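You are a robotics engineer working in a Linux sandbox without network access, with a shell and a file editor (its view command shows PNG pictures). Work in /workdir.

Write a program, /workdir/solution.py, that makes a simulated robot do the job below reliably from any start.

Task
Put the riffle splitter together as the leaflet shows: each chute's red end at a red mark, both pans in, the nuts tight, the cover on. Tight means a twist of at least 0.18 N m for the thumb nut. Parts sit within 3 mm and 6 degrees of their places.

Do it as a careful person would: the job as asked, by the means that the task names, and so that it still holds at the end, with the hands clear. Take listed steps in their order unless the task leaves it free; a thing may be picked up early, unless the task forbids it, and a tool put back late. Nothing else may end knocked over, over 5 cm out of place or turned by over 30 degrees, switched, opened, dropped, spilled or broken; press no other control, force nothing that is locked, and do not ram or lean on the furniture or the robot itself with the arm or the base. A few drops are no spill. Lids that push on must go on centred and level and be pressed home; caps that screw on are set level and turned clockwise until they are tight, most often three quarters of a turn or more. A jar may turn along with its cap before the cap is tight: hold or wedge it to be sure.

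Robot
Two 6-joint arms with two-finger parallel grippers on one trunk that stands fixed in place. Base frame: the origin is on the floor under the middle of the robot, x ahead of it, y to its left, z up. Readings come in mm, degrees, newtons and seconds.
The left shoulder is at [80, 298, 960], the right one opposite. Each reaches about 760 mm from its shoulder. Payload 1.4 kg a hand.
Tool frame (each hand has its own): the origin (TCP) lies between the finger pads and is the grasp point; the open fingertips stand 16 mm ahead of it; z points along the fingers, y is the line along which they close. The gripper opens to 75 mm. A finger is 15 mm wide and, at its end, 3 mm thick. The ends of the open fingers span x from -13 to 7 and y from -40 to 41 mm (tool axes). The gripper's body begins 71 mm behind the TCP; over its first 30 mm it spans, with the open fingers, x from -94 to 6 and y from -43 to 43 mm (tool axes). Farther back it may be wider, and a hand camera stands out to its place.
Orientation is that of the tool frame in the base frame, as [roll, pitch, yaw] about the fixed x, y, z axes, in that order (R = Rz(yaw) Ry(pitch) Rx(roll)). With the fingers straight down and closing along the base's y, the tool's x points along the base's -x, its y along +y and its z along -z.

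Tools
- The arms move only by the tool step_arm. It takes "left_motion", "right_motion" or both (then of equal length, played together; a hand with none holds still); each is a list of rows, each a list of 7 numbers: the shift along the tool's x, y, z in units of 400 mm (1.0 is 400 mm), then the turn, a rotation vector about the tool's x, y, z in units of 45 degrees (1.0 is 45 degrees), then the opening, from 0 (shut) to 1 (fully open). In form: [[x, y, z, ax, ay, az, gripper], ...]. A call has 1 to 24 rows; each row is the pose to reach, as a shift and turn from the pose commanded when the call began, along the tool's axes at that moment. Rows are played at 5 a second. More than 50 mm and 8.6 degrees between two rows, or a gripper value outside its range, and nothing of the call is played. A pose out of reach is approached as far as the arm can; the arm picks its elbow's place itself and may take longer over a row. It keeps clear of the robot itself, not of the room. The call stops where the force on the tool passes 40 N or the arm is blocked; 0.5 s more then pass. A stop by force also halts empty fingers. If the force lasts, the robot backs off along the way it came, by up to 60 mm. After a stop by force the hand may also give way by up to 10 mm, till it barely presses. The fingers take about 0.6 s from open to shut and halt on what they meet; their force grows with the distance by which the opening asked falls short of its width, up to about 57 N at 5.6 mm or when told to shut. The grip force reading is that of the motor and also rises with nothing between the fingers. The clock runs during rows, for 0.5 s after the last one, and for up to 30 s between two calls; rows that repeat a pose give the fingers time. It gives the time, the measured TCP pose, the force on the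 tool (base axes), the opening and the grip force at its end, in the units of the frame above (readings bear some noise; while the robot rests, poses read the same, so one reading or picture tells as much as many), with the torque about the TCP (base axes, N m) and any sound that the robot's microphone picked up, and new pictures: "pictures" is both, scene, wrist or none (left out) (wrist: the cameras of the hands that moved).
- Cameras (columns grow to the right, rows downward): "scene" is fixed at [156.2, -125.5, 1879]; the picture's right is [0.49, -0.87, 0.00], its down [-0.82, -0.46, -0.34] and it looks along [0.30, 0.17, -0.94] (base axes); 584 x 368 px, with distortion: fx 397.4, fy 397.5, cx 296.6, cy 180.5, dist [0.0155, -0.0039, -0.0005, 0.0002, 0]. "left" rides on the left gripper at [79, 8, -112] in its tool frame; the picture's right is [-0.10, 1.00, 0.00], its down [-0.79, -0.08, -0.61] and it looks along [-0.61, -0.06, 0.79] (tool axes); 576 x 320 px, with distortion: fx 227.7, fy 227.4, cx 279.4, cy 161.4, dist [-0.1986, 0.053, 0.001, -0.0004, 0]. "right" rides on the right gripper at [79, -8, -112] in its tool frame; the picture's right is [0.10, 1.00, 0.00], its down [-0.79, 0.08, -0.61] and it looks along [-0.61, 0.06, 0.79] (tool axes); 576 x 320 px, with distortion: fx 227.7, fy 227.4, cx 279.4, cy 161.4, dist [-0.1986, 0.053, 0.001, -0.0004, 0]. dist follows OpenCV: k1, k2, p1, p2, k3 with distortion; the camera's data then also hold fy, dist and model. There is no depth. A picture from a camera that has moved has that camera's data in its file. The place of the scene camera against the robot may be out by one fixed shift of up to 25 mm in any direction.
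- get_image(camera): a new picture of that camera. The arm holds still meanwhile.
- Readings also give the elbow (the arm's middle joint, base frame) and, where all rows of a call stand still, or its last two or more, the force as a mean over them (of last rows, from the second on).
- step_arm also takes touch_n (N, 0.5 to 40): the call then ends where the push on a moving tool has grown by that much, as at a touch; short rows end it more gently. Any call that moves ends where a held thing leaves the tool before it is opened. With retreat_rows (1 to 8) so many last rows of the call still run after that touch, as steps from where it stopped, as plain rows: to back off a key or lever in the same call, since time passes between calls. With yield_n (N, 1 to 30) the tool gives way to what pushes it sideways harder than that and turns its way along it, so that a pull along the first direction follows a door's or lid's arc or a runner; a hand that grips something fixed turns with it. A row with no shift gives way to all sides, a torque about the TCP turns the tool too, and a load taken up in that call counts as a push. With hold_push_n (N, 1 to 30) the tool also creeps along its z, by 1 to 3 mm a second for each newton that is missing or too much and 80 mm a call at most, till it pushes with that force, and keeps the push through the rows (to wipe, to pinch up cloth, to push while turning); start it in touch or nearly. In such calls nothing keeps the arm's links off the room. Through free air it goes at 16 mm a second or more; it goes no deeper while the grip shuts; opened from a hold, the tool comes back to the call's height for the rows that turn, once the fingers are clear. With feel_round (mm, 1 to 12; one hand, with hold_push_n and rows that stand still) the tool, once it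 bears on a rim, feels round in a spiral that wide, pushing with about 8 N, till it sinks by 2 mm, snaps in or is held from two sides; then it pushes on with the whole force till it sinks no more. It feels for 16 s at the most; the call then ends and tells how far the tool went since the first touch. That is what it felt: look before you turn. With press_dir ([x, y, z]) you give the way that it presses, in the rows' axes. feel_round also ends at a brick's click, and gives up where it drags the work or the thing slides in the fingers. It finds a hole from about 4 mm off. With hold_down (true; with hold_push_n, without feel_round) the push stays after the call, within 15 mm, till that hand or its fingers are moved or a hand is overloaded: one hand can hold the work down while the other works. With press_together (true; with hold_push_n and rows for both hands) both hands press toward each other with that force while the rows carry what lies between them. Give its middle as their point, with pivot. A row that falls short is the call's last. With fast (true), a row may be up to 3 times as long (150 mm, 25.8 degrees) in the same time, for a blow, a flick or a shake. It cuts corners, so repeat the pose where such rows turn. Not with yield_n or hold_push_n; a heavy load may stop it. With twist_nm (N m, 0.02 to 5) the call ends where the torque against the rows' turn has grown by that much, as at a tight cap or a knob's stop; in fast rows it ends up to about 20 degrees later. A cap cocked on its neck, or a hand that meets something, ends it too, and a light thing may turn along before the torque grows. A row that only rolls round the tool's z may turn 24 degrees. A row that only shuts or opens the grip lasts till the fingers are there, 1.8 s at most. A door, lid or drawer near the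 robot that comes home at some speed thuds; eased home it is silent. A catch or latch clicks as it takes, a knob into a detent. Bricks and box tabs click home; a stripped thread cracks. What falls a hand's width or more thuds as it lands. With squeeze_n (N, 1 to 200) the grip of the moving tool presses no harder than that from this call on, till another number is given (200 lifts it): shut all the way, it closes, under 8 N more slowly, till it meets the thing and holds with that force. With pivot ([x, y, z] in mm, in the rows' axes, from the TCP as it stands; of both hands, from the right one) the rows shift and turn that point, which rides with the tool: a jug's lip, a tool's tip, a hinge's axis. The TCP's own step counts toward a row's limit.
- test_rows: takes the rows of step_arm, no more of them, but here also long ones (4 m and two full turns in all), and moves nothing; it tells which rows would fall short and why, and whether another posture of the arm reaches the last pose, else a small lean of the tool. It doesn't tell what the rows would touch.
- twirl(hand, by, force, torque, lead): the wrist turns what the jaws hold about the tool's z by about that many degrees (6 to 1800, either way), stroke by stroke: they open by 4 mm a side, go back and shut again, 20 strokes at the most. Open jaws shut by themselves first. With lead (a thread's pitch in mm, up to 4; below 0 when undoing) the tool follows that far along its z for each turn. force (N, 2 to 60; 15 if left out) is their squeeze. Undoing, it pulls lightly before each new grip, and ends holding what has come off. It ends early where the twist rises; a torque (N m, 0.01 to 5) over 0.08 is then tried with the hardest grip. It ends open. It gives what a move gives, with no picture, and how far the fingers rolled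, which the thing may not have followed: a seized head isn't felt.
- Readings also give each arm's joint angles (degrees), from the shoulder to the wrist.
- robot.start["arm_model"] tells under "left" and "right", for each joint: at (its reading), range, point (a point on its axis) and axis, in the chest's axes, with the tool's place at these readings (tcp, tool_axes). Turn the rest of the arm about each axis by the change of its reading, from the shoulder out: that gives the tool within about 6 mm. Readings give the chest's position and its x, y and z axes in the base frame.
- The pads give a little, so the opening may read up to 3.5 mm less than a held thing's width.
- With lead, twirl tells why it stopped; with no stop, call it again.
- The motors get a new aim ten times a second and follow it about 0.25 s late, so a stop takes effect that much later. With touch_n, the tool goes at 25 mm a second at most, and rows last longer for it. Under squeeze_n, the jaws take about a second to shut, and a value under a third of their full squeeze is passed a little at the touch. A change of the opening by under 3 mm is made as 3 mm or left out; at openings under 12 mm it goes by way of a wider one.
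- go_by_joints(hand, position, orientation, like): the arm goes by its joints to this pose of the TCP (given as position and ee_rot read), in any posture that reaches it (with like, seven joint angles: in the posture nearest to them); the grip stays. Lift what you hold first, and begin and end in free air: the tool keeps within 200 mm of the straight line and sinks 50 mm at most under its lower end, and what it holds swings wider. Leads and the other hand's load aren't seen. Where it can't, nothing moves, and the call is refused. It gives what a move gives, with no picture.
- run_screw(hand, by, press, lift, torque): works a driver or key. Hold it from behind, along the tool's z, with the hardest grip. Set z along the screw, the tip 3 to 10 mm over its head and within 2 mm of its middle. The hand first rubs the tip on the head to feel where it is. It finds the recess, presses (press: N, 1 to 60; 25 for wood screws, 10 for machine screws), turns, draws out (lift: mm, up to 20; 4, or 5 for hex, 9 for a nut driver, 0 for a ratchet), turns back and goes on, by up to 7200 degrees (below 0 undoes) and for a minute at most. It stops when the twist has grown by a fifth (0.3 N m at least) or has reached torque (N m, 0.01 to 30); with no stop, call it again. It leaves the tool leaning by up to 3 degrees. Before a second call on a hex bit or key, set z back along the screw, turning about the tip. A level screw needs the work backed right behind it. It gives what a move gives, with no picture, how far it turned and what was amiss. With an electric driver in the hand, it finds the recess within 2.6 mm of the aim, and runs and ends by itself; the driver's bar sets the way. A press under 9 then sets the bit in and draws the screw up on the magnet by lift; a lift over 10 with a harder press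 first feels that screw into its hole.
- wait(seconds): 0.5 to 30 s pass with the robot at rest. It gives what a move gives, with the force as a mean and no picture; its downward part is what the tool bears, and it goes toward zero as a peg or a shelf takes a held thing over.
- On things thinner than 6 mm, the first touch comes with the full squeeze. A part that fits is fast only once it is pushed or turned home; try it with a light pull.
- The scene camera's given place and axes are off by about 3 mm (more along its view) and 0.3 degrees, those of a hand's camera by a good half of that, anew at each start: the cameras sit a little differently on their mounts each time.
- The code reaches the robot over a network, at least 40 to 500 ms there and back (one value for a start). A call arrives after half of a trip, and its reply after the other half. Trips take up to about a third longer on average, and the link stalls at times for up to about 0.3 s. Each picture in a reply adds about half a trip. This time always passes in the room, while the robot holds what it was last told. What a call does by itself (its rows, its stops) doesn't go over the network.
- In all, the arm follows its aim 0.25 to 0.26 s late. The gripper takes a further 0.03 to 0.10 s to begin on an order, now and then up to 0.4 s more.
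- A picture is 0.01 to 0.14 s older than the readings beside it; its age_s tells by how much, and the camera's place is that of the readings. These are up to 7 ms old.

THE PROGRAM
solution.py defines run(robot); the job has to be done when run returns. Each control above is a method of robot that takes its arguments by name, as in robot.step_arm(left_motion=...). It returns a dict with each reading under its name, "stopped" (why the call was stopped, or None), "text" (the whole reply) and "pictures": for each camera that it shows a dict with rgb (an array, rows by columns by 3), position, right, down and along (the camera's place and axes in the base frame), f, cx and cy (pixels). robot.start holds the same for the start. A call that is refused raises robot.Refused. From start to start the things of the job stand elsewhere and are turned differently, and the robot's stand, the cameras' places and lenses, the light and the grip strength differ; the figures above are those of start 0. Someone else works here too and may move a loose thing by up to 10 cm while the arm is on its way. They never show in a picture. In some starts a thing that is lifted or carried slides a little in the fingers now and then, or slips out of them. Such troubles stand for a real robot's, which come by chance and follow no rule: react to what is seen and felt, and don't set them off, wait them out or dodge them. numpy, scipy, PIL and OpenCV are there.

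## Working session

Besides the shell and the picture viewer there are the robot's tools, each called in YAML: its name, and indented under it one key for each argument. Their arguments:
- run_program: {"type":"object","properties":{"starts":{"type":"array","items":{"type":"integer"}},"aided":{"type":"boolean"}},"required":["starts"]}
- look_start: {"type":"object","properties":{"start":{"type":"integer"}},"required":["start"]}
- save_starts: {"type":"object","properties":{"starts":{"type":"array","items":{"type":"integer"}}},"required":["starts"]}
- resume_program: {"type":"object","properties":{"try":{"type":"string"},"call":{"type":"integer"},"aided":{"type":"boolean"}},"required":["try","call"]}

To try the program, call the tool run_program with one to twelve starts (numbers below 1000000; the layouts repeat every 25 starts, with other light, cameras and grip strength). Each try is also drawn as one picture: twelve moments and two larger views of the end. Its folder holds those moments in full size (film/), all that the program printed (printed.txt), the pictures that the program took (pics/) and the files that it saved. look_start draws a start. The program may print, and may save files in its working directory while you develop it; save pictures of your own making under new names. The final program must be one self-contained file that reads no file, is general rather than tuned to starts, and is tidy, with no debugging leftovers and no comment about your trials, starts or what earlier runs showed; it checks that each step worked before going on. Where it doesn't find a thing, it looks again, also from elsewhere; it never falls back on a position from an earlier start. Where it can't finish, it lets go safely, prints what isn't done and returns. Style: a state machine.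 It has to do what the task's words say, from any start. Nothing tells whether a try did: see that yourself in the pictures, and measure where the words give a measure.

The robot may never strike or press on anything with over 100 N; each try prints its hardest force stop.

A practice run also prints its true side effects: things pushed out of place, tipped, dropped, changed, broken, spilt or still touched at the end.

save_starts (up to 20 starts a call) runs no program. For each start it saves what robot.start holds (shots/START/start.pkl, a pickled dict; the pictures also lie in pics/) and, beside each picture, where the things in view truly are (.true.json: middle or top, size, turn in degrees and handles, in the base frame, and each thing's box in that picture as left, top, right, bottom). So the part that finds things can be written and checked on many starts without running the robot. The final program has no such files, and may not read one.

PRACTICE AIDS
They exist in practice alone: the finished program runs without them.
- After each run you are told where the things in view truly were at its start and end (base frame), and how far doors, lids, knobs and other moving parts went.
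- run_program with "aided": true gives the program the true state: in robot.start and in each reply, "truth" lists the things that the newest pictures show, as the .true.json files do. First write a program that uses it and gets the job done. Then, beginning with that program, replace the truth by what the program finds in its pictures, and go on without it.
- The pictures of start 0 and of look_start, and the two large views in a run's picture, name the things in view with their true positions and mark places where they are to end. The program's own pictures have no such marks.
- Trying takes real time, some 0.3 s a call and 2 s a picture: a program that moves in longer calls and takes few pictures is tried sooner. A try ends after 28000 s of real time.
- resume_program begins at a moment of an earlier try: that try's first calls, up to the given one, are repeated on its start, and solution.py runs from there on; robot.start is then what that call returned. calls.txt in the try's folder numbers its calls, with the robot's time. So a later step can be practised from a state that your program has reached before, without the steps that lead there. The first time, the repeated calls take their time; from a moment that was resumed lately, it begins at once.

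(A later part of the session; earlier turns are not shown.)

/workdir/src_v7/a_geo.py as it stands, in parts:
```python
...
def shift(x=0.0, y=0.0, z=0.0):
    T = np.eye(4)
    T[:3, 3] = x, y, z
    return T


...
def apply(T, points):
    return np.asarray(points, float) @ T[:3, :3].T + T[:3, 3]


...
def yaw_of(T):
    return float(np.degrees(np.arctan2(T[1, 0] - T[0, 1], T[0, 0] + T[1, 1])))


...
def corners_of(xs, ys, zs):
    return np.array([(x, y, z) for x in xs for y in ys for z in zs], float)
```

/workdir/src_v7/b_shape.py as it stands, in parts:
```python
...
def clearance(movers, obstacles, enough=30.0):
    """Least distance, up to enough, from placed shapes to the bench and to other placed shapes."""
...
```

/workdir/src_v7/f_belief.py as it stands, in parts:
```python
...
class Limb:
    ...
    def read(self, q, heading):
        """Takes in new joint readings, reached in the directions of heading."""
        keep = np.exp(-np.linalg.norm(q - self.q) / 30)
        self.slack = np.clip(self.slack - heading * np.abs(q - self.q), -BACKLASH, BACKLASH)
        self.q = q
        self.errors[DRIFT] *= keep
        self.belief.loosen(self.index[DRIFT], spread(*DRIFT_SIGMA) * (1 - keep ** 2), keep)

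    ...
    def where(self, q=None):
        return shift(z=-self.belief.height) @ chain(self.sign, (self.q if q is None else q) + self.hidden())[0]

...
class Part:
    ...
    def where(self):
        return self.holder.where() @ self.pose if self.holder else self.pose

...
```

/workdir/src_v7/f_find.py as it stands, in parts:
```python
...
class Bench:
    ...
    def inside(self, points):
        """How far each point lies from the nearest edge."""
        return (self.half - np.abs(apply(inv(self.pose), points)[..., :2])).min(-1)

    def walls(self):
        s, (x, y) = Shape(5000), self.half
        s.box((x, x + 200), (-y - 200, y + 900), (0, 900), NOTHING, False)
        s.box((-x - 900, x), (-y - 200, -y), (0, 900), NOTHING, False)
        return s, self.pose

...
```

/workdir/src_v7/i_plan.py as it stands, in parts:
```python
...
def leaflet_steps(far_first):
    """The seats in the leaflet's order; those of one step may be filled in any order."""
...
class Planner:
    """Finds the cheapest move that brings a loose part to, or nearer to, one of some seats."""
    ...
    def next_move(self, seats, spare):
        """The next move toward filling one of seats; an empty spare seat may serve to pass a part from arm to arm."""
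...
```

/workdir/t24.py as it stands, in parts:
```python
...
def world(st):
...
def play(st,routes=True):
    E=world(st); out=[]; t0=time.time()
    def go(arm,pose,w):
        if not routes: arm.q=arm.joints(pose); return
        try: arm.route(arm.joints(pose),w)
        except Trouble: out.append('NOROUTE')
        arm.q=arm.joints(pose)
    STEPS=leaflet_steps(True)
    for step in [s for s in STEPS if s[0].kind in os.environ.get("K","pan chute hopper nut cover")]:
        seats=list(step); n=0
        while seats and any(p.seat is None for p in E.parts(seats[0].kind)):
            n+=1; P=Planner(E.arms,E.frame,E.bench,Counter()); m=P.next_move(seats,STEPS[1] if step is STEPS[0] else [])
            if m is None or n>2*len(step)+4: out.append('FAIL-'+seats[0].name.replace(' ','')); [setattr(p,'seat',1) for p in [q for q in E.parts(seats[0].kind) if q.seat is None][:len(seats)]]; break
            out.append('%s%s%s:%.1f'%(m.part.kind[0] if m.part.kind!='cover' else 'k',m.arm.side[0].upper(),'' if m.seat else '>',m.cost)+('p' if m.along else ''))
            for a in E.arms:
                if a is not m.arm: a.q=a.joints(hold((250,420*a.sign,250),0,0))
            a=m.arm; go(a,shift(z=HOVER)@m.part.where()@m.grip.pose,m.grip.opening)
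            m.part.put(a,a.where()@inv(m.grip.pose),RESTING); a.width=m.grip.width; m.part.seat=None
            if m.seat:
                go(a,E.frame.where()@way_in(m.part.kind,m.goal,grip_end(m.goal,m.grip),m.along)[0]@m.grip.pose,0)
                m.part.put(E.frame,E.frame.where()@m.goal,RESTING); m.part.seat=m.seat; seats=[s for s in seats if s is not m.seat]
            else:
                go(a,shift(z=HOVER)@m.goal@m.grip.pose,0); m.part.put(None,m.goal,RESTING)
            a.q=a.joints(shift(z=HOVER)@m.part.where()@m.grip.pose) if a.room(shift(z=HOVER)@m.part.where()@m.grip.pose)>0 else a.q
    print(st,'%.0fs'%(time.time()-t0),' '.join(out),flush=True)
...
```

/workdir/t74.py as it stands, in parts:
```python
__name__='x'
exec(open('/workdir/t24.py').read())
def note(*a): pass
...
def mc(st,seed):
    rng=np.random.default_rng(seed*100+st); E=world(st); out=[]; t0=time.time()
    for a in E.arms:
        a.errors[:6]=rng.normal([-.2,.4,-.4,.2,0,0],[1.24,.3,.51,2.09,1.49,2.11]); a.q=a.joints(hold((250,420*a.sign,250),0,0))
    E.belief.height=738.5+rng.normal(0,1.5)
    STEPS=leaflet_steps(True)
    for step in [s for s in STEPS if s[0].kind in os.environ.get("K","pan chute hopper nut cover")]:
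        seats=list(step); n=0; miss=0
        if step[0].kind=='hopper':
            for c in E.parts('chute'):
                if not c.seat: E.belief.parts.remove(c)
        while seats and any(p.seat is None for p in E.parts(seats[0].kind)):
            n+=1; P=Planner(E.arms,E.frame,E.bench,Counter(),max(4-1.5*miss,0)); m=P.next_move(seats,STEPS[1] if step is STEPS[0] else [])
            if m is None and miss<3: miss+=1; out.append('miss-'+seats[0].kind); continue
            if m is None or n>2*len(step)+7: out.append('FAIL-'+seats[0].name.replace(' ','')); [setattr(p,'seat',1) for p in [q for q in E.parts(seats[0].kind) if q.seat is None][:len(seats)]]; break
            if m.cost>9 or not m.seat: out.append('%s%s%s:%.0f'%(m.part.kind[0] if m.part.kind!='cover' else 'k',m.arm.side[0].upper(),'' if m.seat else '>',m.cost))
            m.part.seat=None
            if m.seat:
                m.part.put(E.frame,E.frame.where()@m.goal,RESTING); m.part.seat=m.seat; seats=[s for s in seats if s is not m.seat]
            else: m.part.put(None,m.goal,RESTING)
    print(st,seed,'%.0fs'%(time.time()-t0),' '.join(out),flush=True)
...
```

```bash
cd /workdir && cat > t78.py <<'EOF'
__name__='x'
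exec(open('/workdir/t24.py').read())
def note(*a): pass
ORDER='pan chute hopper nut cover'.split()
def setup(st,seed,kind):
    rng=np.random.default_rng(seed*100+st+ORDER.index(kind)*100000); E=world(st); STEPS=leaflet_steps(True)
    for step in STEPS:
        if ORDER.index(step[0].kind)<ORDER.index(kind):
            for seat in step:
                p=next((p for p in E.parts(seat.kind) if not p.seat),None)
                if p: p.put(E.frame,E.frame.where()@seat.poses[0],RESTING); p.seat=seat
    parts=E.parts(kind); p=parts[rng.integers(len(parts))]; old=p.pose
    for _ in range(200):
        a=rng.uniform(0,2*np.pi); d=rng.uniform(50,100); T=shift(d*np.cos(a),d*np.sin(a))@old@rz(rng.uniform(-15,15))
        oth=[(o.shape,shift(z=30)@o.where()) for o in E.belief.parts if o is not p]+E.belief.walls
        corners=apply(T,corners_of(*zip(p.shape.low,p.shape.high)))
        if clearance([(p.shape,shift(z=30)@T)],oth,20)>=12 and clearance([(p.shape,shift(z=14)@T)],E.belief.walls,20)>=12 and E.bench.inside(corners).min()>12: p.pose=T; break
    return E,STEPS,p,old
def mc(st,seed,kind):
    E,STEPS,p,old=setup(st,seed,kind); out=[]; t0=time.time(); new=p.pose
    for step in [s for s in STEPS if s[0].kind==kind]:
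        seats=list(step); n=0; miss=0
        while seats and any(p.seat is None for p in E.parts(seats[0].kind)):
            n+=1; P=Planner(E.arms,E.frame,E.bench,Counter(),max(4-1.5*miss,0)); m=P.next_move(seats,STEPS[1] if step is STEPS[0] else [])
            if m is None and miss<3: miss+=1; out.append('miss'); continue
            if m is None or n>2*len(step)+7: out.append('FAIL'); break
            if m.cost>9 or not m.seat: out.append('%s%s%s:%.0f'%(m.part.kind[0] if m.part.kind!='cover' else 'k',m.arm.side[0].upper(),'' if m.seat else '>',m.cost))
            m.part.seat=None
            if m.seat:
                m.part.put(E.frame,E.frame.where()@m.goal,RESTING); m.part.seat=m.seat; seats=[s for s in seats if s is not m.seat]
            else: m.part.put(None,m.goal,RESTING)
        if 'FAIL' in out: break
    L=apply(inv(E.belief.walls[1][1]),new[:3,3])[:2].round()
    print(kind,st,seed,'%.0fs'%(time.time()-t0),old[:2,3].round(),new[:2,3].round(),round(yaw_of(new)),'leaf',L,'edge',round(E.bench.inside(new[:3,3])),' '.join(out),flush=True)
if len(sys.argv)>1:
  for seed in sys.argv[1:]:
    for kind in os.environ.get('K','nut pan hopper cover').split():
        for st in range(25): mc(st,int(seed),kind)
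EOF
export OMP_NUM_THREADS=1 OPENBLAS_NUM_THREADS=1; (timeout 560 python t78.py 1 3 5 > tmp/mc1.txt 2>&1 &  timeout 560 python t78.py 2 4 6 > tmp/mc2.txt 2>&1; wait); cat tmp/mc?.txt | cut -d' ' -f1 | sort | uniq -c; grep -hE "FAIL|Error" tmp/mc?.txt | sort | sed 's/miss miss miss//' | cut -c1-120 | head -50
```

```text
     50 cover
     50 hopper
     94 nut
     51 pan
nut 14 2 5s [ 736. -320.] [ 773. -383.] 1 leaf [ 137. -445.] edge 33 nR>:8  FAIL
nut 19 2 7s [ 689. -235.] [ 751. -218.] -8 leaf [  90. -238.] edge 51 nR>:4  FAIL
nut 20 4 2s [ 701. -321.] [ 783. -296.] 5 leaf [  97. -237.] edge 35  FAIL
nut 21 1 5s [ 678. -254.] [ 770. -253.] -14 leaf [ 115. -254.] edge 32 nR>:4  FAIL
nut 24 1 4s [ 722. -352.] [ 809. -324.] -6 leaf [  88. -322.] edge 54 nR>:5  FAIL
nut 24 4 4s [ 722. -352.] [ 804. -323.] -5 leaf [  83. -320.] edge 59 nR>:5  FAIL
nut 4 2 7s [ 730. -304.] [ 776. -270.] -9 leaf [  67. -240.] edge 81 nR>:4  FAIL
nut 5 2 6s [ 728. -294.] [ 774. -242.] -9 leaf [  99. -272.] edge 45 nR>:4  FAIL
nut 9 4 2s [ 732. -395.] [ 753. -466.] -5 leaf [ 106. -426.] edge 56  FAIL
pan 1 1 96s [713. 284.] [768. 276.] -3 leaf [ 94. 315.] edge 48 cL>:2  FAIL
pan 1 2 97s [713. 284.] [762. 296.] -8 leaf [ 88. 334.] edge 54 cL>:2  FAIL
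pan 24 1 116s [741. 327.] [775. 394.] 5 leaf [108. 397.] edge 72  FAIL
pan 24 2 118s [741. 327.] [792. 309.] 3 leaf [118. 311.] edge 57  FAIL
```

```bash
cd /workdir && ls && ls runs | tail -5 && diff -r src src_v7 ; python build.py built_v8.py && wc -l built_v8.py
```

```text
__pycache__
ba0.py
build.py
built.py
built_v7.py
bundle.py
cmp.py
dev.py
devinit.py
devlog.py
e1.py
e10.py
e11.py
e2.py
e3.py
e4.py
e5.py
e6.py
e7.py
e8.py
e9.py
ed.py
explib.py
f1.py
f2.py
f3.py
f4.py
k0.py
k1.py
k2.py
lg.sh
mock.py
multi.py
obs.py
old_hands.py
pics
replay.py
rp.py
runs
shots
show.py
sol_dev.py
sol_drop.py
sol_drop2.py
sol_drop3.py
sol_full.py
solution.py
src
src_v1
src_v2
src_v3
src_v4
src_v5
src_v6
src_v7
start0
t1.py
t10.py
t11.py
t12.py
t13.py
t14.py
t15.py
t16.py
t17.py
t18.py
t19.py
t2.py
t20.py
t21.py
t22.py
t23.py
t24.py
t25.py
t26.py
t27.py
t28.py
t29.py
t3.py
t30.py
t31.py
t32.py
t33.py
t34.py
t35.py
t36.py
t37.py
t38.py
t39.py
t39b.py
t4.py
t40.py
t41.py
t42.py
t43.py
t44.py
t45.py
t46.py
t47.py
t48.py
t49.py
t5.py
t50.py
t51.py
t52.py
t53.py
t54.py
t55.py
t56.py
t57.py
t58.py
t59.py
t6.py
t60.py
t61.py
t62.py
t63.py
t64.py
t65.py
t66.py
t67.py
t68.py
t69.py
t7.py
t70.py
t71.py
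t72.py
t73.py
t74.py
t75.py
t76.py
t77.py
t78.py
t8.py
t9.py
tmp
topmap.py
tp.py
vis0.py
zoom.py
028_start18
028_start2
028_start23
028_start3
tmp
diff -r src/k_hands.py src_v7/k_hands.py
73,75d72
<         note('  descent', guide.miss(grip.pose).round(1))  # DEV
<         if np.linalg.norm(guide.miss(grip.pose)[:3]) > 10:
<             raise Trouble('the fingers do not get down to the %s' % part.kind)
undefined []
unused []
unused attrs set()
2613 lines; longest 145
2612 built_v8.py
```

```bash
cd /workdir && cat build.py && cat sol_dev.py
```

```text
# builds the self-contained program from src/*.py
import glob, re, sys, ast
HEAD='''"""Assembles the riffle splitter: pans, chutes, hopper, nuts and cover, in the leaflet's order.

The hand cameras match models of the parts to their edges, and a Kalman filter keeps the parts' poses along with
the arms' hidden errors. A planner picks arm and grip for each part. The state machine Job, at the end of this
file, takes, fits and checks the parts one by one, and looks again wherever something went wrong.
"""

'''
parts=[]
for f in sorted(glob.glob('/workdir/src/*.py')):
    lines=[l for l in open(f).read().split('\n') if not l.rstrip().endswith('# DEV')]
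    parts.append('\n'.join(lines).strip('\n'))
s=HEAD+'\n\n\n'.join(parts)+'\n'
s=re.sub(r'\n{4,}','\n\n\n',s)
tree=ast.parse(s)
open(sys.argv[1] if len(sys.argv)>1 else '/workdir/built.py','w').write(s)
# unused / undefined names
import builtins, collections
loads=collections.Counter(n.id for n in ast.walk(tree) if isinstance(n,ast.Name) and isinstance(n.ctx,ast.Load))
attrs=collections.Counter(n.attr for n in ast.walk(tree) if isinstance(n,ast.Attribute) and isinstance(n.ctx,ast.Load))
stores={n.id for n in ast.walk(tree) if isinstance(n,ast.Name) and isinstance(n.ctx,ast.Store)}
defs={n.name for n in ast.walk(tree) if isinstance(n,(ast.FunctionDef,ast.ClassDef))}
args={n.arg for n in ast.walk(tree) if isinstance(n,ast.arg)}|{n.name for n in ast.walk(tree) if isinstance(n,ast.ExceptHandler)}
imports={(a.asname or a.name) for n in ast.walk(tree) if isinstance(n,(ast.Import,ast.ImportFrom)) for a in n.names}
print('undefined',[n for n in loads if n not in stores|defs|args|imports and not hasattr(builtins,n)])
print('unused',[n for n in stores|defs|imports if not loads[n] and not attrs[n] and not n.startswith(('do_','fit_','_'))])
print('unused attrs',{n.attr for n in ast.walk(tree) if isinstance(n,ast.Attribute) and isinstance(n.ctx,ast.Store) and not attrs[n.attr]})
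for f in ast.walk(tree):
    if isinstance(f,ast.FunctionDef):
        st={n.id for n in ast.walk(f) if isinstance(n,ast.Name) and isinstance(n.ctx,ast.Store)}|{a.arg for a in f.args.args}
        ld={n.id for n in ast.walk(f) if isinstance(n,ast.Name) and isinstance(n.ctx,ast.Load)}
        if st-ld-{'_','self'}: print('  local unused',f.name,st-ld-{'_','self'})
print(len(s.split('\n')),'lines; longest',max(map(len,s.split('\n'))))
exec(open('/workdir/dev.py').read()); exec(open('/workdir/devlog.py').read())
def run(robot):
    robot=ROB[0]=Logged(robot); J=Job(robot)
    try: J.run()
    except Capped: note('CAPPED'); print('capped at',robot.n)
    except Exception:
        import traceback; note('CRASH',traceback.format_exc()); print('CRASH')
    dump_state(J)
```

```bash
cd /workdir && sed -n 1,520p built_v8.py
```

```text
"""Assembles the riffle splitter: pans, chutes, hopper, nuts and cover, in the leaflet's order.

The hand cameras match models of the parts to their edges, and a Kalman filter keeps the parts' poses along with
the arms' hidden errors. A planner picks arm and grip for each part. The state machine Job, at the end of this
file, takes, fits and checks the parts one by one, and looks again wherever something went wrong.
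"""

from collections import Counter, defaultdict, namedtuple
from contextlib import suppress
from enum import Enum
from itertools import islice, product, takewhile

import cv2
import numpy as np
from scipy.linalg import block_diag
from scipy.ndimage import gaussian_filter1d
from scipy.sparse.csgraph import dijkstra
from scipy.spatial.transform import Rotation

# ---------------------------------------------------------------- geometry
# Lengths are in mm, angles in degrees; a pose is a 4 x 4 matrix.

EX, EY, EZ = np.eye(3)
SAME = np.eye(4)


def unit(v):
    v = np.asarray(v, float)
    return v / np.maximum(np.linalg.norm(v, axis=-1, keepdims=True), 1e-9)


def shift(x=0.0, y=0.0, z=0.0):
    T = np.eye(4)
    T[:3, 3] = x, y, z
    return T


def turn(vector):
    T = np.eye(4)
    T[:3, :3] = cv2.Rodrigues(np.radians(np.asarray(vector, float)))[0]
    return T


def rx(angle):
    return turn(EX * angle)


def ry(angle):
    return turn(EY * angle)


def rz(angle):
    return turn(EZ * angle)


def inv(T):
    U = np.eye(4)
    U[:3, :3] = T[:3, :3].T
    U[:3, 3] = -T[:3, :3].T @ T[:3, 3]
    return U


def apply(T, points):
    return np.asarray(points, float) @ T[:3, :3].T + T[:3, 3]


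def rotvec(T):
    return Rotation.from_matrix(T[:3, :3]).as_rotvec(degrees=True)


def nudge(T, d):
    """T shifted by d[:3] and turned about its own origin by d[3:], both along the outer axes."""
    U = turn(d[3:]) @ T
    U[:3, 3] = T[:3, 3] + d[:3]
    return U


def gap(A, B):
    """The nudge that takes A to B."""
    return np.r_[B[:3, 3] - A[:3, 3], rotvec(B @ inv(A))]


def yaw_of(T):
    return float(np.degrees(np.arctan2(T[1, 0] - T[0, 1], T[0, 0] + T[1, 1])))


def tilt_of(T):
    return float(np.degrees(np.arccos(np.clip(T[2, 2], -1, 1))))


def wrap(angle, period=360.0):
    return (angle + period / 2) % period - period / 2


def flat(x, y, z, yaw):
    return shift(x, y, z) @ rz(yaw)


def skew(v):
    return np.array([[0, -v[2], v[1]], [v[2], 0, -v[0]], [-v[1], v[0], 0.0]])


def lever(source, target):
    """Matrix that re-expresses a nudge about the point source as one about the point target."""
    M = np.eye(6)
    M[:3, 3:] = -skew(np.asarray(target) - source) * np.radians(1)
    return M


def spread(*sigmas):
    return np.diag(np.square(np.array(sigmas, float)))


def about(T, cov):
    """Covariance along a part's own axes of a small motion that is given at the pose T on that part."""
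    M = block_diag(T[:3, :3], T[:3, :3])
    M = lever(T[:3, 3], np.zeros(3)) @ M
    return M @ cov @ M.T


def corners_of(xs, ys, zs):
    return np.array([(x, y, z) for x in xs for y in ys for z in zs], float)


# ---------------------------------------------------------------- shapes

NOTHING, BLUE, STEEL, BLACK, BENCH, RED = range(6)      # materials
HUE, REDNESS, DARK, RIDGE, RIM, BRIGHT = range(6)       # what marks an edge in a picture
FACES = ((0, 3, 2, 1), (4, 5, 6, 7), (0, 1, 5, 4), (1, 2, 6, 5), (2, 3, 7, 6), (3, 0, 4, 7))
PLANES = 10
LOWER = 'lower'                                         # an outline without the top edges


class Shape:
    """Convex solids, and the edges and bright rims on them that a camera can follow."""

    def __init__(self, grain=9, border=HUE, foot=-np.inf):
        """The outline is an edge of the kind border, but below the height foot it is lost in the part's own shadow."""
        self.grain, self.border, self.foot = grain, border, foot
        self.planes = np.zeros((0, PLANES, 4))
        self.materials = np.zeros(0, int)
        self.edges, self.rims, self.rods = [], [], []
        self.skin = np.zeros((0, 3))

    def _solid(self, planes, material, skin):
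        planes = planes + planes[:1] * (PLANES - len(planes))
        self.planes = np.concatenate([self.planes, [planes]])
        self.materials = np.append(self.materials, material)
        self.skin = np.vstack([self.skin, skin])
        self.low, self.high = self.skin.min(0), self.skin.max(0)
        self.middle = (self.low + self.high) / 2
        self.radius = np.linalg.norm(self.skin - self.middle, axis=1).max() + 1

    def block(self, corners, material, outline=True):
        """A solid with two four-cornered ends."""
        c = np.array(corners, float)
        planes, skin, sides = [], [], {}
        for face in FACES:
            p = c[list(face)]
            n = unit(np.cross(p[2] - p[0], p[3] - p[1]))
            n = n * np.sign(n @ (p.mean(0) - c.mean(0)))
            planes.append([*n, (p @ n).max()])
            u, v = np.meshgrid(*[np.linspace(0, 1, int(np.linalg.norm(p[k] - p[0]) / self.grain) + 2) for k in (1, 3)])
            u, v = u.reshape(-1, 1), v.reshape(-1, 1)
            skin.append((1 - v) * ((1 - u) * p[0] + u * p[1]) + v * ((1 - u) * p[3] + u * p[2]))
            for i, j in zip(face, face[1:] + face[:1]):
                sides.setdefault((min(i, j), max(i, j)), []).append(n)
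        self._solid(planes, material, np.unique(np.vstack(skin).round(1), axis=0))
        if outline:
            self.edges += [(c[i], c[j], n[0], n[1], material) for (i, j), n in sides.items()
                           if outline != LOWER or i < 4]

    def box(self, xs, ys, zs, material, outline=True):
        ring = ((0, 0), (1, 0), (1, 1), (0, 1))
        self.block([(xs[i], ys[j], z) for z in zs for i, j in ring], material, outline)

    def rod(self, a, b, radius, material, outline=True):
        a, b = np.array(a, float), np.array(b, float)
        w = unit(b - a)
        u = unit(np.cross(w, EX if abs(w[0]) < 0.9 else EY))
        ring = [np.cos(t) * u + np.sin(t) * np.cross(w, u) for t in np.arange(8) * np.pi / 4]
        planes = [[*n, n @ a + radius * 0.97] for n in ring] + [[*w, w @ b], [*-w, -w @ a]]
        stops = np.linspace(a, b, int(np.linalg.norm(b - a) / self.grain) + 2)
        self._solid(planes, material, np.vstack([stops + radius * n for n in ring]))
        if outline:
            self.rods.append((a, b, radius, material))

    def tub(self, bottom, top, zs, wall, outline):
        """Four walls that lean outward; bottom and top are the outer half sizes."""
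        ring = ((-1, -1), (1, -1), (1, 1), (-1, 1))
        for s, t in zip(ring, ring[1:] + ring[:1]):
            self.block([(k[0] * (size[0] - inset), k[1] * (size[1] - inset), z)
                        for size, z in zip((bottom, top), zs)
                        for k, inset in ((s, 0), (t, 0), (t, wall), (s, wall))], STEEL, outline)

    def rim(self, a, b, kind=RIDGE):
        """The top of a thin wall: a RIDGE shows as a bright line, a RIM also as any step in brightness."""
        self.rims.append((np.array(a, float), np.array(b, float), np.cross(np.subtract(b, a), EZ), EZ, kind))

    def rims_round(self, x, y, z, kind):
        for k in (1, -1):
            self.rim((k * x, 4 - y, z), (k * x, y - 4, z), kind)
            self.rim((4 - x, k * y, z), (x - 4, k * y, z), kind)

    def mark(self, a, b, out, face):
        """The border of a red patch on a face."""
        self.rims.append((np.array(a, float), np.array(b, float), out, face, REDNESS))

    def sheet(self, corners, face):
        """A face that is brighter than what lies round it."""
        corners = np.array(corners, float)
        self.rims += [(a, b, a + b - 2 * corners.mean(0), face, BRIGHT) for a, b in zip(corners, np.roll(corners, 1, 0))]

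    def outline(self, eye, spacing):
        """Points of the outline seen from eye, each with its tangent, outward way, material and fixed kind."""
        rows = []

        def line(a, b, out, material, kind=-1):
            length = np.linalg.norm(b - a)
            count = max(1, round(length / spacing * (2 if kind == REDNESS and self.radius < 50 else 1)))
            points = a + np.outer((np.arange(count) + 0.5) / count, b - a)
            rows.append(np.hstack([points, np.tile([*(b - a) / length, *out, material, kind], (count, 1))]))

        for a, b, n, m, material in self.edges:
            if (n @ (eye - a) > 0) != (m @ (eye - a) > 0):
                line(a, b, n + m, material)
        for a, b, out, face, kind in self.rims:
            if kind == RIM or face @ unit(eye - a) > 0.15:
                line(a, b, unit(out), STEEL, kind)
        for a, b, radius, material in self.rods:
            w = unit(b - a)
            toward = eye - a - w * (w @ (eye - a))
            u = unit(toward)
            v = np.cross(w, u)
            graze = np.arccos(min(radius / np.linalg.norm(toward), 1))
            for t in (graze, -graze):
                n = np.cos(t) * u + np.sin(t) * v
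                line(a + radius * n, b + radius * n, n, material)
            count = max(3, round(np.pi * radius / spacing * 1.5))
            for end, way in ((a, -w), (b, w)):
                arc = (-graze, graze) if way @ (eye - end) < 0 else (graze, 2 * np.pi - graze)
                for t in np.linspace(*arc, count + 2)[1:-1]:
                    n = np.cos(t) * u + np.sin(t) * v
                    rows.append([[*(end + radius * n), *np.cross(w, n), *(n + way), material, -1]])
        rows = np.vstack(rows)
        return rows[:, :3], rows[:, 3:6], rows[:, 6:9], rows[:, 9].astype(int), rows[:, 10].astype(int)

    def cast(self, eye, rays):
        """Distance to the first solid along each ray, and its material."""
        normals = self.planes[..., :3].astype(np.float32)
        room = (self.planes[..., 3] - self.planes[..., :3] @ eye).astype(np.float32)
        rate = np.einsum('spk,rk->psr', normals, rays.astype(np.float32), optimize=True)
        t = room.T[..., None] / np.where(np.abs(rate) < 1e-7, np.float32(1e-7), rate)
        enter = np.where(rate < -1e-7, t, -np.inf).max(0)
        leave = np.where(rate < -1e-7, np.inf, t).min(0)
        enter[(enter > leave) | (enter < 0)] = np.inf
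        distance = enter.min(0)
        return distance, np.where(np.isfinite(distance), self.materials[enter.argmin(0)], NOTHING)

    def distance(self, points):
        """How far each point is at least from the solids; negative inside."""
        over = np.einsum('spk,rk->psr', self.planes[..., :3], points, optimize=True)
        return (over - self.planes[..., 3].T[..., None]).max(0).min(0)


def clearance(movers, obstacles, enough=30.0):
    """Least distance, up to enough, from placed shapes to the bench and to other placed shapes."""
    for a, A in movers:
        enough = min(enough, (a.skin @ A[2, :3]).min() + A[2, 3])
        middle = apply(A, a.middle)
        for b, B in obstacles:
            inside = (middle - B[:3, 3]) @ B[:3, :3]
            if np.linalg.norm(inside - inside.clip(b.low, b.high)) > a.radius + enough:
                continue
            local = inv(B) @ A
            for points, solid in ((apply(local, a.skin), b), (apply(inv(local), b.skin), a)):
                points = points[((points > solid.low - enough) & (points < solid.high + enough)).all(1)]
                if len(points):
                    enough = min(enough, solid.distance(points).min())
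            if enough < -3:
                return enough
    return enough


# ---------------------------------------------------------------- the parts
# Each part has its origin in the middle of its underside, z up. The frame, the pans, the hopper and
# the cover are long in y; a chute is long in x, with its red end toward +x.

COUNTS = dict(hopper=1, cover=1, pan=2, chute=10, nut=2)
PLATE_TOP, RIM_TOP, SLOT_FLOOR, RAIL_TOP, SHELF_TOP, STUD_TOP = 7.4, 15.5, 62.0, 92.5, 113.3, 131.0
SLOT_PITCH, BAY_X, STUD_Y = 18.03, 61.2, 128.3
CHUTE_END, PAN_END, PLUG = 26.0, 87.0, (42, 90)   # half lengths, and half sizes of the cover's plug
NUT_SEAT, NUT_LOOSE, COVER_SEAT = 117.4, 123.3, 151.3
FLIP = shift(z=25) @ ry(90) @ rz(180) @ shift(z=-25)    # swaps a chute's open top and its red end, which look much alike


def frame_shape():
    s = Shape()
    s.box((-100, 100), (-142, 142), (6.6, PLATE_TOP), BLUE)
    s.box((-30, 30), (-89.2, 89.2), (SLOT_FLOOR - 1, SLOT_FLOOR), STEEL)
    for k in (1, -1):
        s.box((-29.3, 29.3), (k * 89.2, k * 94.4), (PLATE_TOP, SHELF_TOP), BLUE)
        s.box((-15.9, 15.9), (k * 94.4, k * 142.3), (SHELF_TOP - 7, SHELF_TOP), BLUE)
        s.box((k * 93, k * 97), (-93, 93), (PLATE_TOP, RIM_TOP), BLUE)
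        s.box((-93, 93), (k * 89, k * 93), (PLATE_TOP, RIM_TOP), BLUE, False)
        s.rod((0, k * STUD_Y, SHELF_TOP), (0, k * STUD_Y, STUD_TOP), 3.3, STEEL)
        s.rod((0, k * STUD_Y, 8), (0, k * STUD_Y, 107), 5, STEEL, False)
        inner, outer, low = k * 27, k * 29.1, 86.2
        s.box((inner, outer), (-89.2, 89.2), (low, RAIL_TOP), STEEL, False)
        for y in k * SLOT_PITCH * np.arange(4.5, -4, -2):
            for end in (1, -1):
                s.mark((inner, y + end * 5.8, RAIL_TOP), (outer, y + end * 5.8, RAIL_TOP), end * EY, EZ)
                s.mark((outer, y + end * 5.8, low), (outer, y + end * 5.8, RAIL_TOP), end * EY, k * EX)
            s.mark((inner, y - 4, RAIL_TOP), (inner, y + 4, RAIL_TOP), -k * EX, EZ)
            s.mark((outer, y - 4, low), (outer, y + 4, low), -EZ, k * EX)
    for y in SLOT_PITCH * np.arange(-4, 5):
        s.box((-27, 27), (y - .8, y + .8), (SLOT_FLOOR, 92), STEEL, False)
        s.rim((-24, y, 92), (24, y, 92))
    return s


def chute_shape():
    s = Shape()
    s.box((-25.9, 25.9), (-7.3, 7.3), (0, 50), STEEL, LOWER)
    s.box((18.5, 26), (-5.75, 5.75), (42.5, 50.1), RED, False)
    for k in (1, -1):
        s.rim((-24, k * 6.45, 50), (16, k * 6.45, 50))
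        s.mark((19, k * 5.75, 50), (25.5, k * 5.75, 50), k * EY, EZ)
    s.mark((18.5, -4.5, 50), (18.5, 4.5, 50), -EX, EZ)
    s.mark((25.8, -4.5, 50), (25.8, 4.5, 50), EX, EZ)
    s.rim((-25.1, -4.5, 50), (-25.1, 4.5, 50))
    return s


def toppled_shape():
    """A chute that may lie any way up: a plain box, with a red patch on each of the faces that meet at the red corner."""
    s = Shape()
    s.box((-25.5, 25.5), (-7.3, 7.3), (-.5, 50.5), STEEL)
    s.box((18.2, 25.6), (-5.75, 5.75), (43.2, 50.6), RED, False)
    for T in (SAME, FLIP):
        for a, b, out in (((19, 5.75), (25, 5.75), EY), ((19, -5.75), (25, -5.75), -EY), ((18.2, -4.5), (18.2, 4.5), -EX)):
            s.mark(*apply(T, [(*a, 50.5), (*b, 50.5)]), T[:3, :3] @ out, T[:3, 2])
    return s


def flat_shape():
    """The edges of a chute that lies on its side, of which only the upper face stands out."""
    s = Shape()
    for k in (1, -1):
        s.sheet([(x, k * 7.3, z) for x, z in ((-25.5, -.5), (25.5, -.5), (25.5, 50.5), (-25.5, 50.5))], k * EY)
    return s


def pan_shape():
    s = Shape(border=RIM, foot=RIM_TOP + 3)
    s.tub((29.3, PAN_END), (29.6, PAN_END), (0, 42), 1.2, LOWER)
    s.box((-29.3, 29.3), (-PAN_END, PAN_END), (0, 1), STEEL, False)
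    s.rims_round(29, 86.4, 42, RIM)
    return s


def hopper_shape():
    s = Shape()
    s.tub((26.3, 94), (46.1, 94.2), (0, 37.5), 2, LOWER)
    s.tub((46.1, 94.2), (46.1, 94.2), (37.5, 46), 2, False)
    for k in (1, -1):
        s.box((-15.5, 15.5), (k * 94, k * 142), (0, 3.8), STEEL)
    s.rims_round(45.1, 93.2, 46, RIDGE)
    return s


def cover_shape():
    s = Shape()
    s.box((-47, 47), (-95, 95), (9, 9.5), STEEL)
    s.rod((0, 0, 20.4), (0, 0, 33), 12.4, BLACK)
    s.rod((0, 0, 9.5), (0, 0, 20.4), 6, BLACK, False)
    s.box((-PLUG[0], PLUG[0]), (-PLUG[1], PLUG[1]), (0, 9), STEEL, False)
    return s


def nut_shape():
    s = Shape()
    s.rod((0, 0, 6), (0, 0, 16), 13, BLACK)
    s.rod((0, 0, 0), (0, 0, 6), 7, BLACK, False)
    return s


def leaflet_shape():
    """The leaflet leans back; its origin is the middle of its foot."""
    s = Shape(60)
    s.block([(x, y, z) for z, near in ((0, 0), (280, 101)) for x, y in ((near, -210), (110, -210), (110, 210), (near, 210))],
            STEEL, False)
    return s


SHAPES = dict(frame=frame_shape(), chute=chute_shape(), pan=pan_shape(), hopper=hopper_shape(), cover=cover_shape(),
              nut=nut_shape(), leaflet=leaflet_shape(), toppled=toppled_shape(), flat=flat_shape())


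def lift(shape, pose):
    """The height of the highest corner of a part's underside."""
    return apply(pose, corners_of(*zip(shape.low[:2], shape.high[:2]), (0,)))[:, 2].max()


def finger_corners(width, side):
    """Corners of a finger's hull in the tool frame."""
    steps = ((16, -3, 3), (-10, -27, 7.6), (-40, -55, 19.6), (-55, -94, 25), (-71, -94, 25))
    return np.array([(x, side * (width / 2 + y), z) for z, back, thick in steps for x in (6, back) for y in (0, thick)])


def finger_shape(side):
    s = Shape(7)
    steps = ((16, -8, 3), (-12.5, -29, 7.3), (-40, -55, 18.7), (-58, -94, 20))
    rings = [[(6.5, 0, z), (back, 0, z), (back, side * thick, z), (6.5, side * thick, z)] for z, back, thick in steps]
    for lower, upper in zip(rings, rings[1:]):
        s.block(lower + upper, BLACK, False)
    return s


def palm_shape():
    """The gripper's body and the wrist, with some room to spare."""
    s = Shape(14)
    s.box((-97, 8), (-45, 45), (-104, -53), BLACK, False)
    s.rod((-44, 0, -104), (-44, 0, -205), 38, BLACK, False)
    return s


def camera_shape(sign):
    s = Shape(12)
    s.box((69, 105), (9 * sign - 18, 9 * sign + 18), (-140, -102), BLACK, False)
    s.rod((-10, 0, -122), (72, 0, -122), 11, BLACK, False)
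    return s


FINGERS = {side: finger_shape(side) for side in (1, -1)}
CAMERAS = {sign: camera_shape(sign) for sign in (1, -1)}
PALM = palm_shape()


def hand_pieces(sign, tool, width):
    return ([(FINGERS[side], tool @ shift(y=side * width / 2)) for side in (1, -1)]
            + [(PALM, tool), (CAMERAS[sign], tool)])


# ---------------------------------------------------------------- kinematics

LIMITS = np.array([[-148, 173], [-88, 118], [27, 175], [-88, 88], [2, 178], [-118, 118]], float)
UPPER_ARM, FOREARM, FOREARM_RISE, WRIST_DROP = 264.0, 245.0, 60.0, 74.0
WRIST_TO_TCP = np.array([44.0, 0, 166.3])
DOWN = np.diag([-1.0, 1, -1, 1])      # fingers down, camera toward the robot


def chain(sign, q):
    """Tool pose in the base frame, and each joint's axis and a point on it; sign is 1 left and -1 right."""
    angles = np.radians([-sign * q[0], q[1], q[2] - 90, q[3] - 90, sign * (q[4] - 90), sign * q[5]])
    links = ((60, 300 * sign, 960), (20, 0, 0), (0, 0, UPPER_ARM), (FOREARM, 0, FOREARM_RISE), (0, 0, -WRIST_DROP), (0, 0, 0))
    T, axes, points = np.eye(4), np.zeros((6, 3)), np.zeros((6, 3))
    for j, (axis, way) in enumerate(zip((2, 1, 1, 1, 0, 2), (-sign, 1, 1, 1, sign, sign))):
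        T[:3, 3] += T[:3, :3] @ links[j]
        axes[j], points[j] = way * T[:3, axis], T[:3, 3]
        u, v, c, s = (axis + 1) % 3, (axis + 2) % 3, np.cos(angles[j]), np.sin(angles[j])
        T[:3, u], T[:3, v] = c * T[:3, u] + s * T[:3, v], c * T[:3, v] - s * T[:3, u]
    return T @ DOWN @ shift(*WRIST_TO_TCP), axes, points


def joints_for(sign, T):
    """Joint angles for a tool pose in the base frame, or for a stack of them; NaN beyond the arm's length."""
    x, y, z = np.moveaxis(T[..., :3, 3] - T[..., :3, :3] @ WRIST_TO_TCP - [60, 300 * sign, 960], -1, 0)
    heading = np.arctan2(y, x)
    c, s, R = np.cos(heading)[..., None], np.sin(heading)[..., None], (T @ DOWN)[..., :3, :3]
    ahead, left = c * R[..., 0, :] + s * R[..., 1, :], c * R[..., 1, :] - s * R[..., 0, :]
    pitch, roll = np.arctan2(ahead[..., 2], R[..., 2, 2]), np.arctan2(left[..., 0], left[..., 1])
    side = np.arcsin(np.clip(-left[..., 2], -1, 1))
    out, up = np.hypot(x, y) - 20 + WRIST_DROP * np.sin(pitch), z + WRIST_DROP * np.cos(pitch)
    fore = np.hypot(FOREARM, FOREARM_RISE)
    cosine = (out ** 2 + up ** 2 - UPPER_ARM ** 2 - fore ** 2) / (2 * UPPER_ARM * fore)
    bend = np.arccos(np.where(np.abs(cosine) > 1, np.nan, cosine))
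    shoulder = np.arctan2(out, up) - np.arctan2(fore * np.sin(bend), UPPER_ARM + fore * cosine)
    elbow = bend + np.arctan2(FOREARM_RISE, FOREARM)
    return np.degrees(np.stack([-sign * heading, shoulder, elbow, pitch + np.pi - shoulder - elbow,
                                np.pi / 2 + sign * side, sign * roll], -1))


def joint_room(q):
    """Degrees left to the nearest joint limit; those to a straight elbow count a third."""
    return np.nan_to_num(np.minimum((q - LIMITS[:, 0]) / (1, 1, 3, 1, 1, 1), LIMITS[:, 1] - q).min(-1), nan=-99)


def twists(axes, points):
    """Columns (shift of the origin, turn) per degree about each axis."""
    return np.vstack([np.cross(points, axes).T * np.radians(1), axes.T])


def body_twists(T):
    """Twists of the shifts along, and turns about, a pose's own axes."""
    return np.hstack([np.vstack([T[:3, :3], np.zeros((3, 3))]), twists(T[:3, :3].T, np.tile(T[:3, 3], (3, 1)))])


# ---------------------------------------------------------------- pictures

GAMMA = 2.2
MIXES = np.array([[-1, 0, 1], [1, -1.3, .3], [-.8, -.2, 0], *3 * [[.1, .45, .45]]], np.float32)
BLUR_BIAS = np.array([.17, .65, -.48, 0, 0, .3])    # pixels by which blur moves each kind of edge outward
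BLUENESS = np.array([0, 3, 2, 0, 1, 0])               # order of the materials in hue; 0 where it is not certain
COLOUR = np.array([NOTHING, BLUE, STEEL, STEEL, BENCH, RED])     # black and steel are both grey


class View:
    """A picture with its lens and colours; for a hand camera also which pixels the hand leaves free."""

    def __init__(self, picture, mount=None, width=0.0):
        self.lens = np.array([[picture['f'], 0, picture['cx']], [0, picture.get('fy', picture['f']), picture['cy']],
                              [0, 0, 1]])
        self.dist = np.array(picture.get('dist', np.zeros(5)), float)
        rgb = picture['rgb'].astype(np.float32)
        self.size = rgb.shape[1::-1]
        if mount is None:
            hand = np.zeros(rgb.shape[:2], np.uint8)
            grey = np.median(rgb[rgb.min(2) > np.percentile(rgb.min(2), 75)], axis=0)
        else:
```

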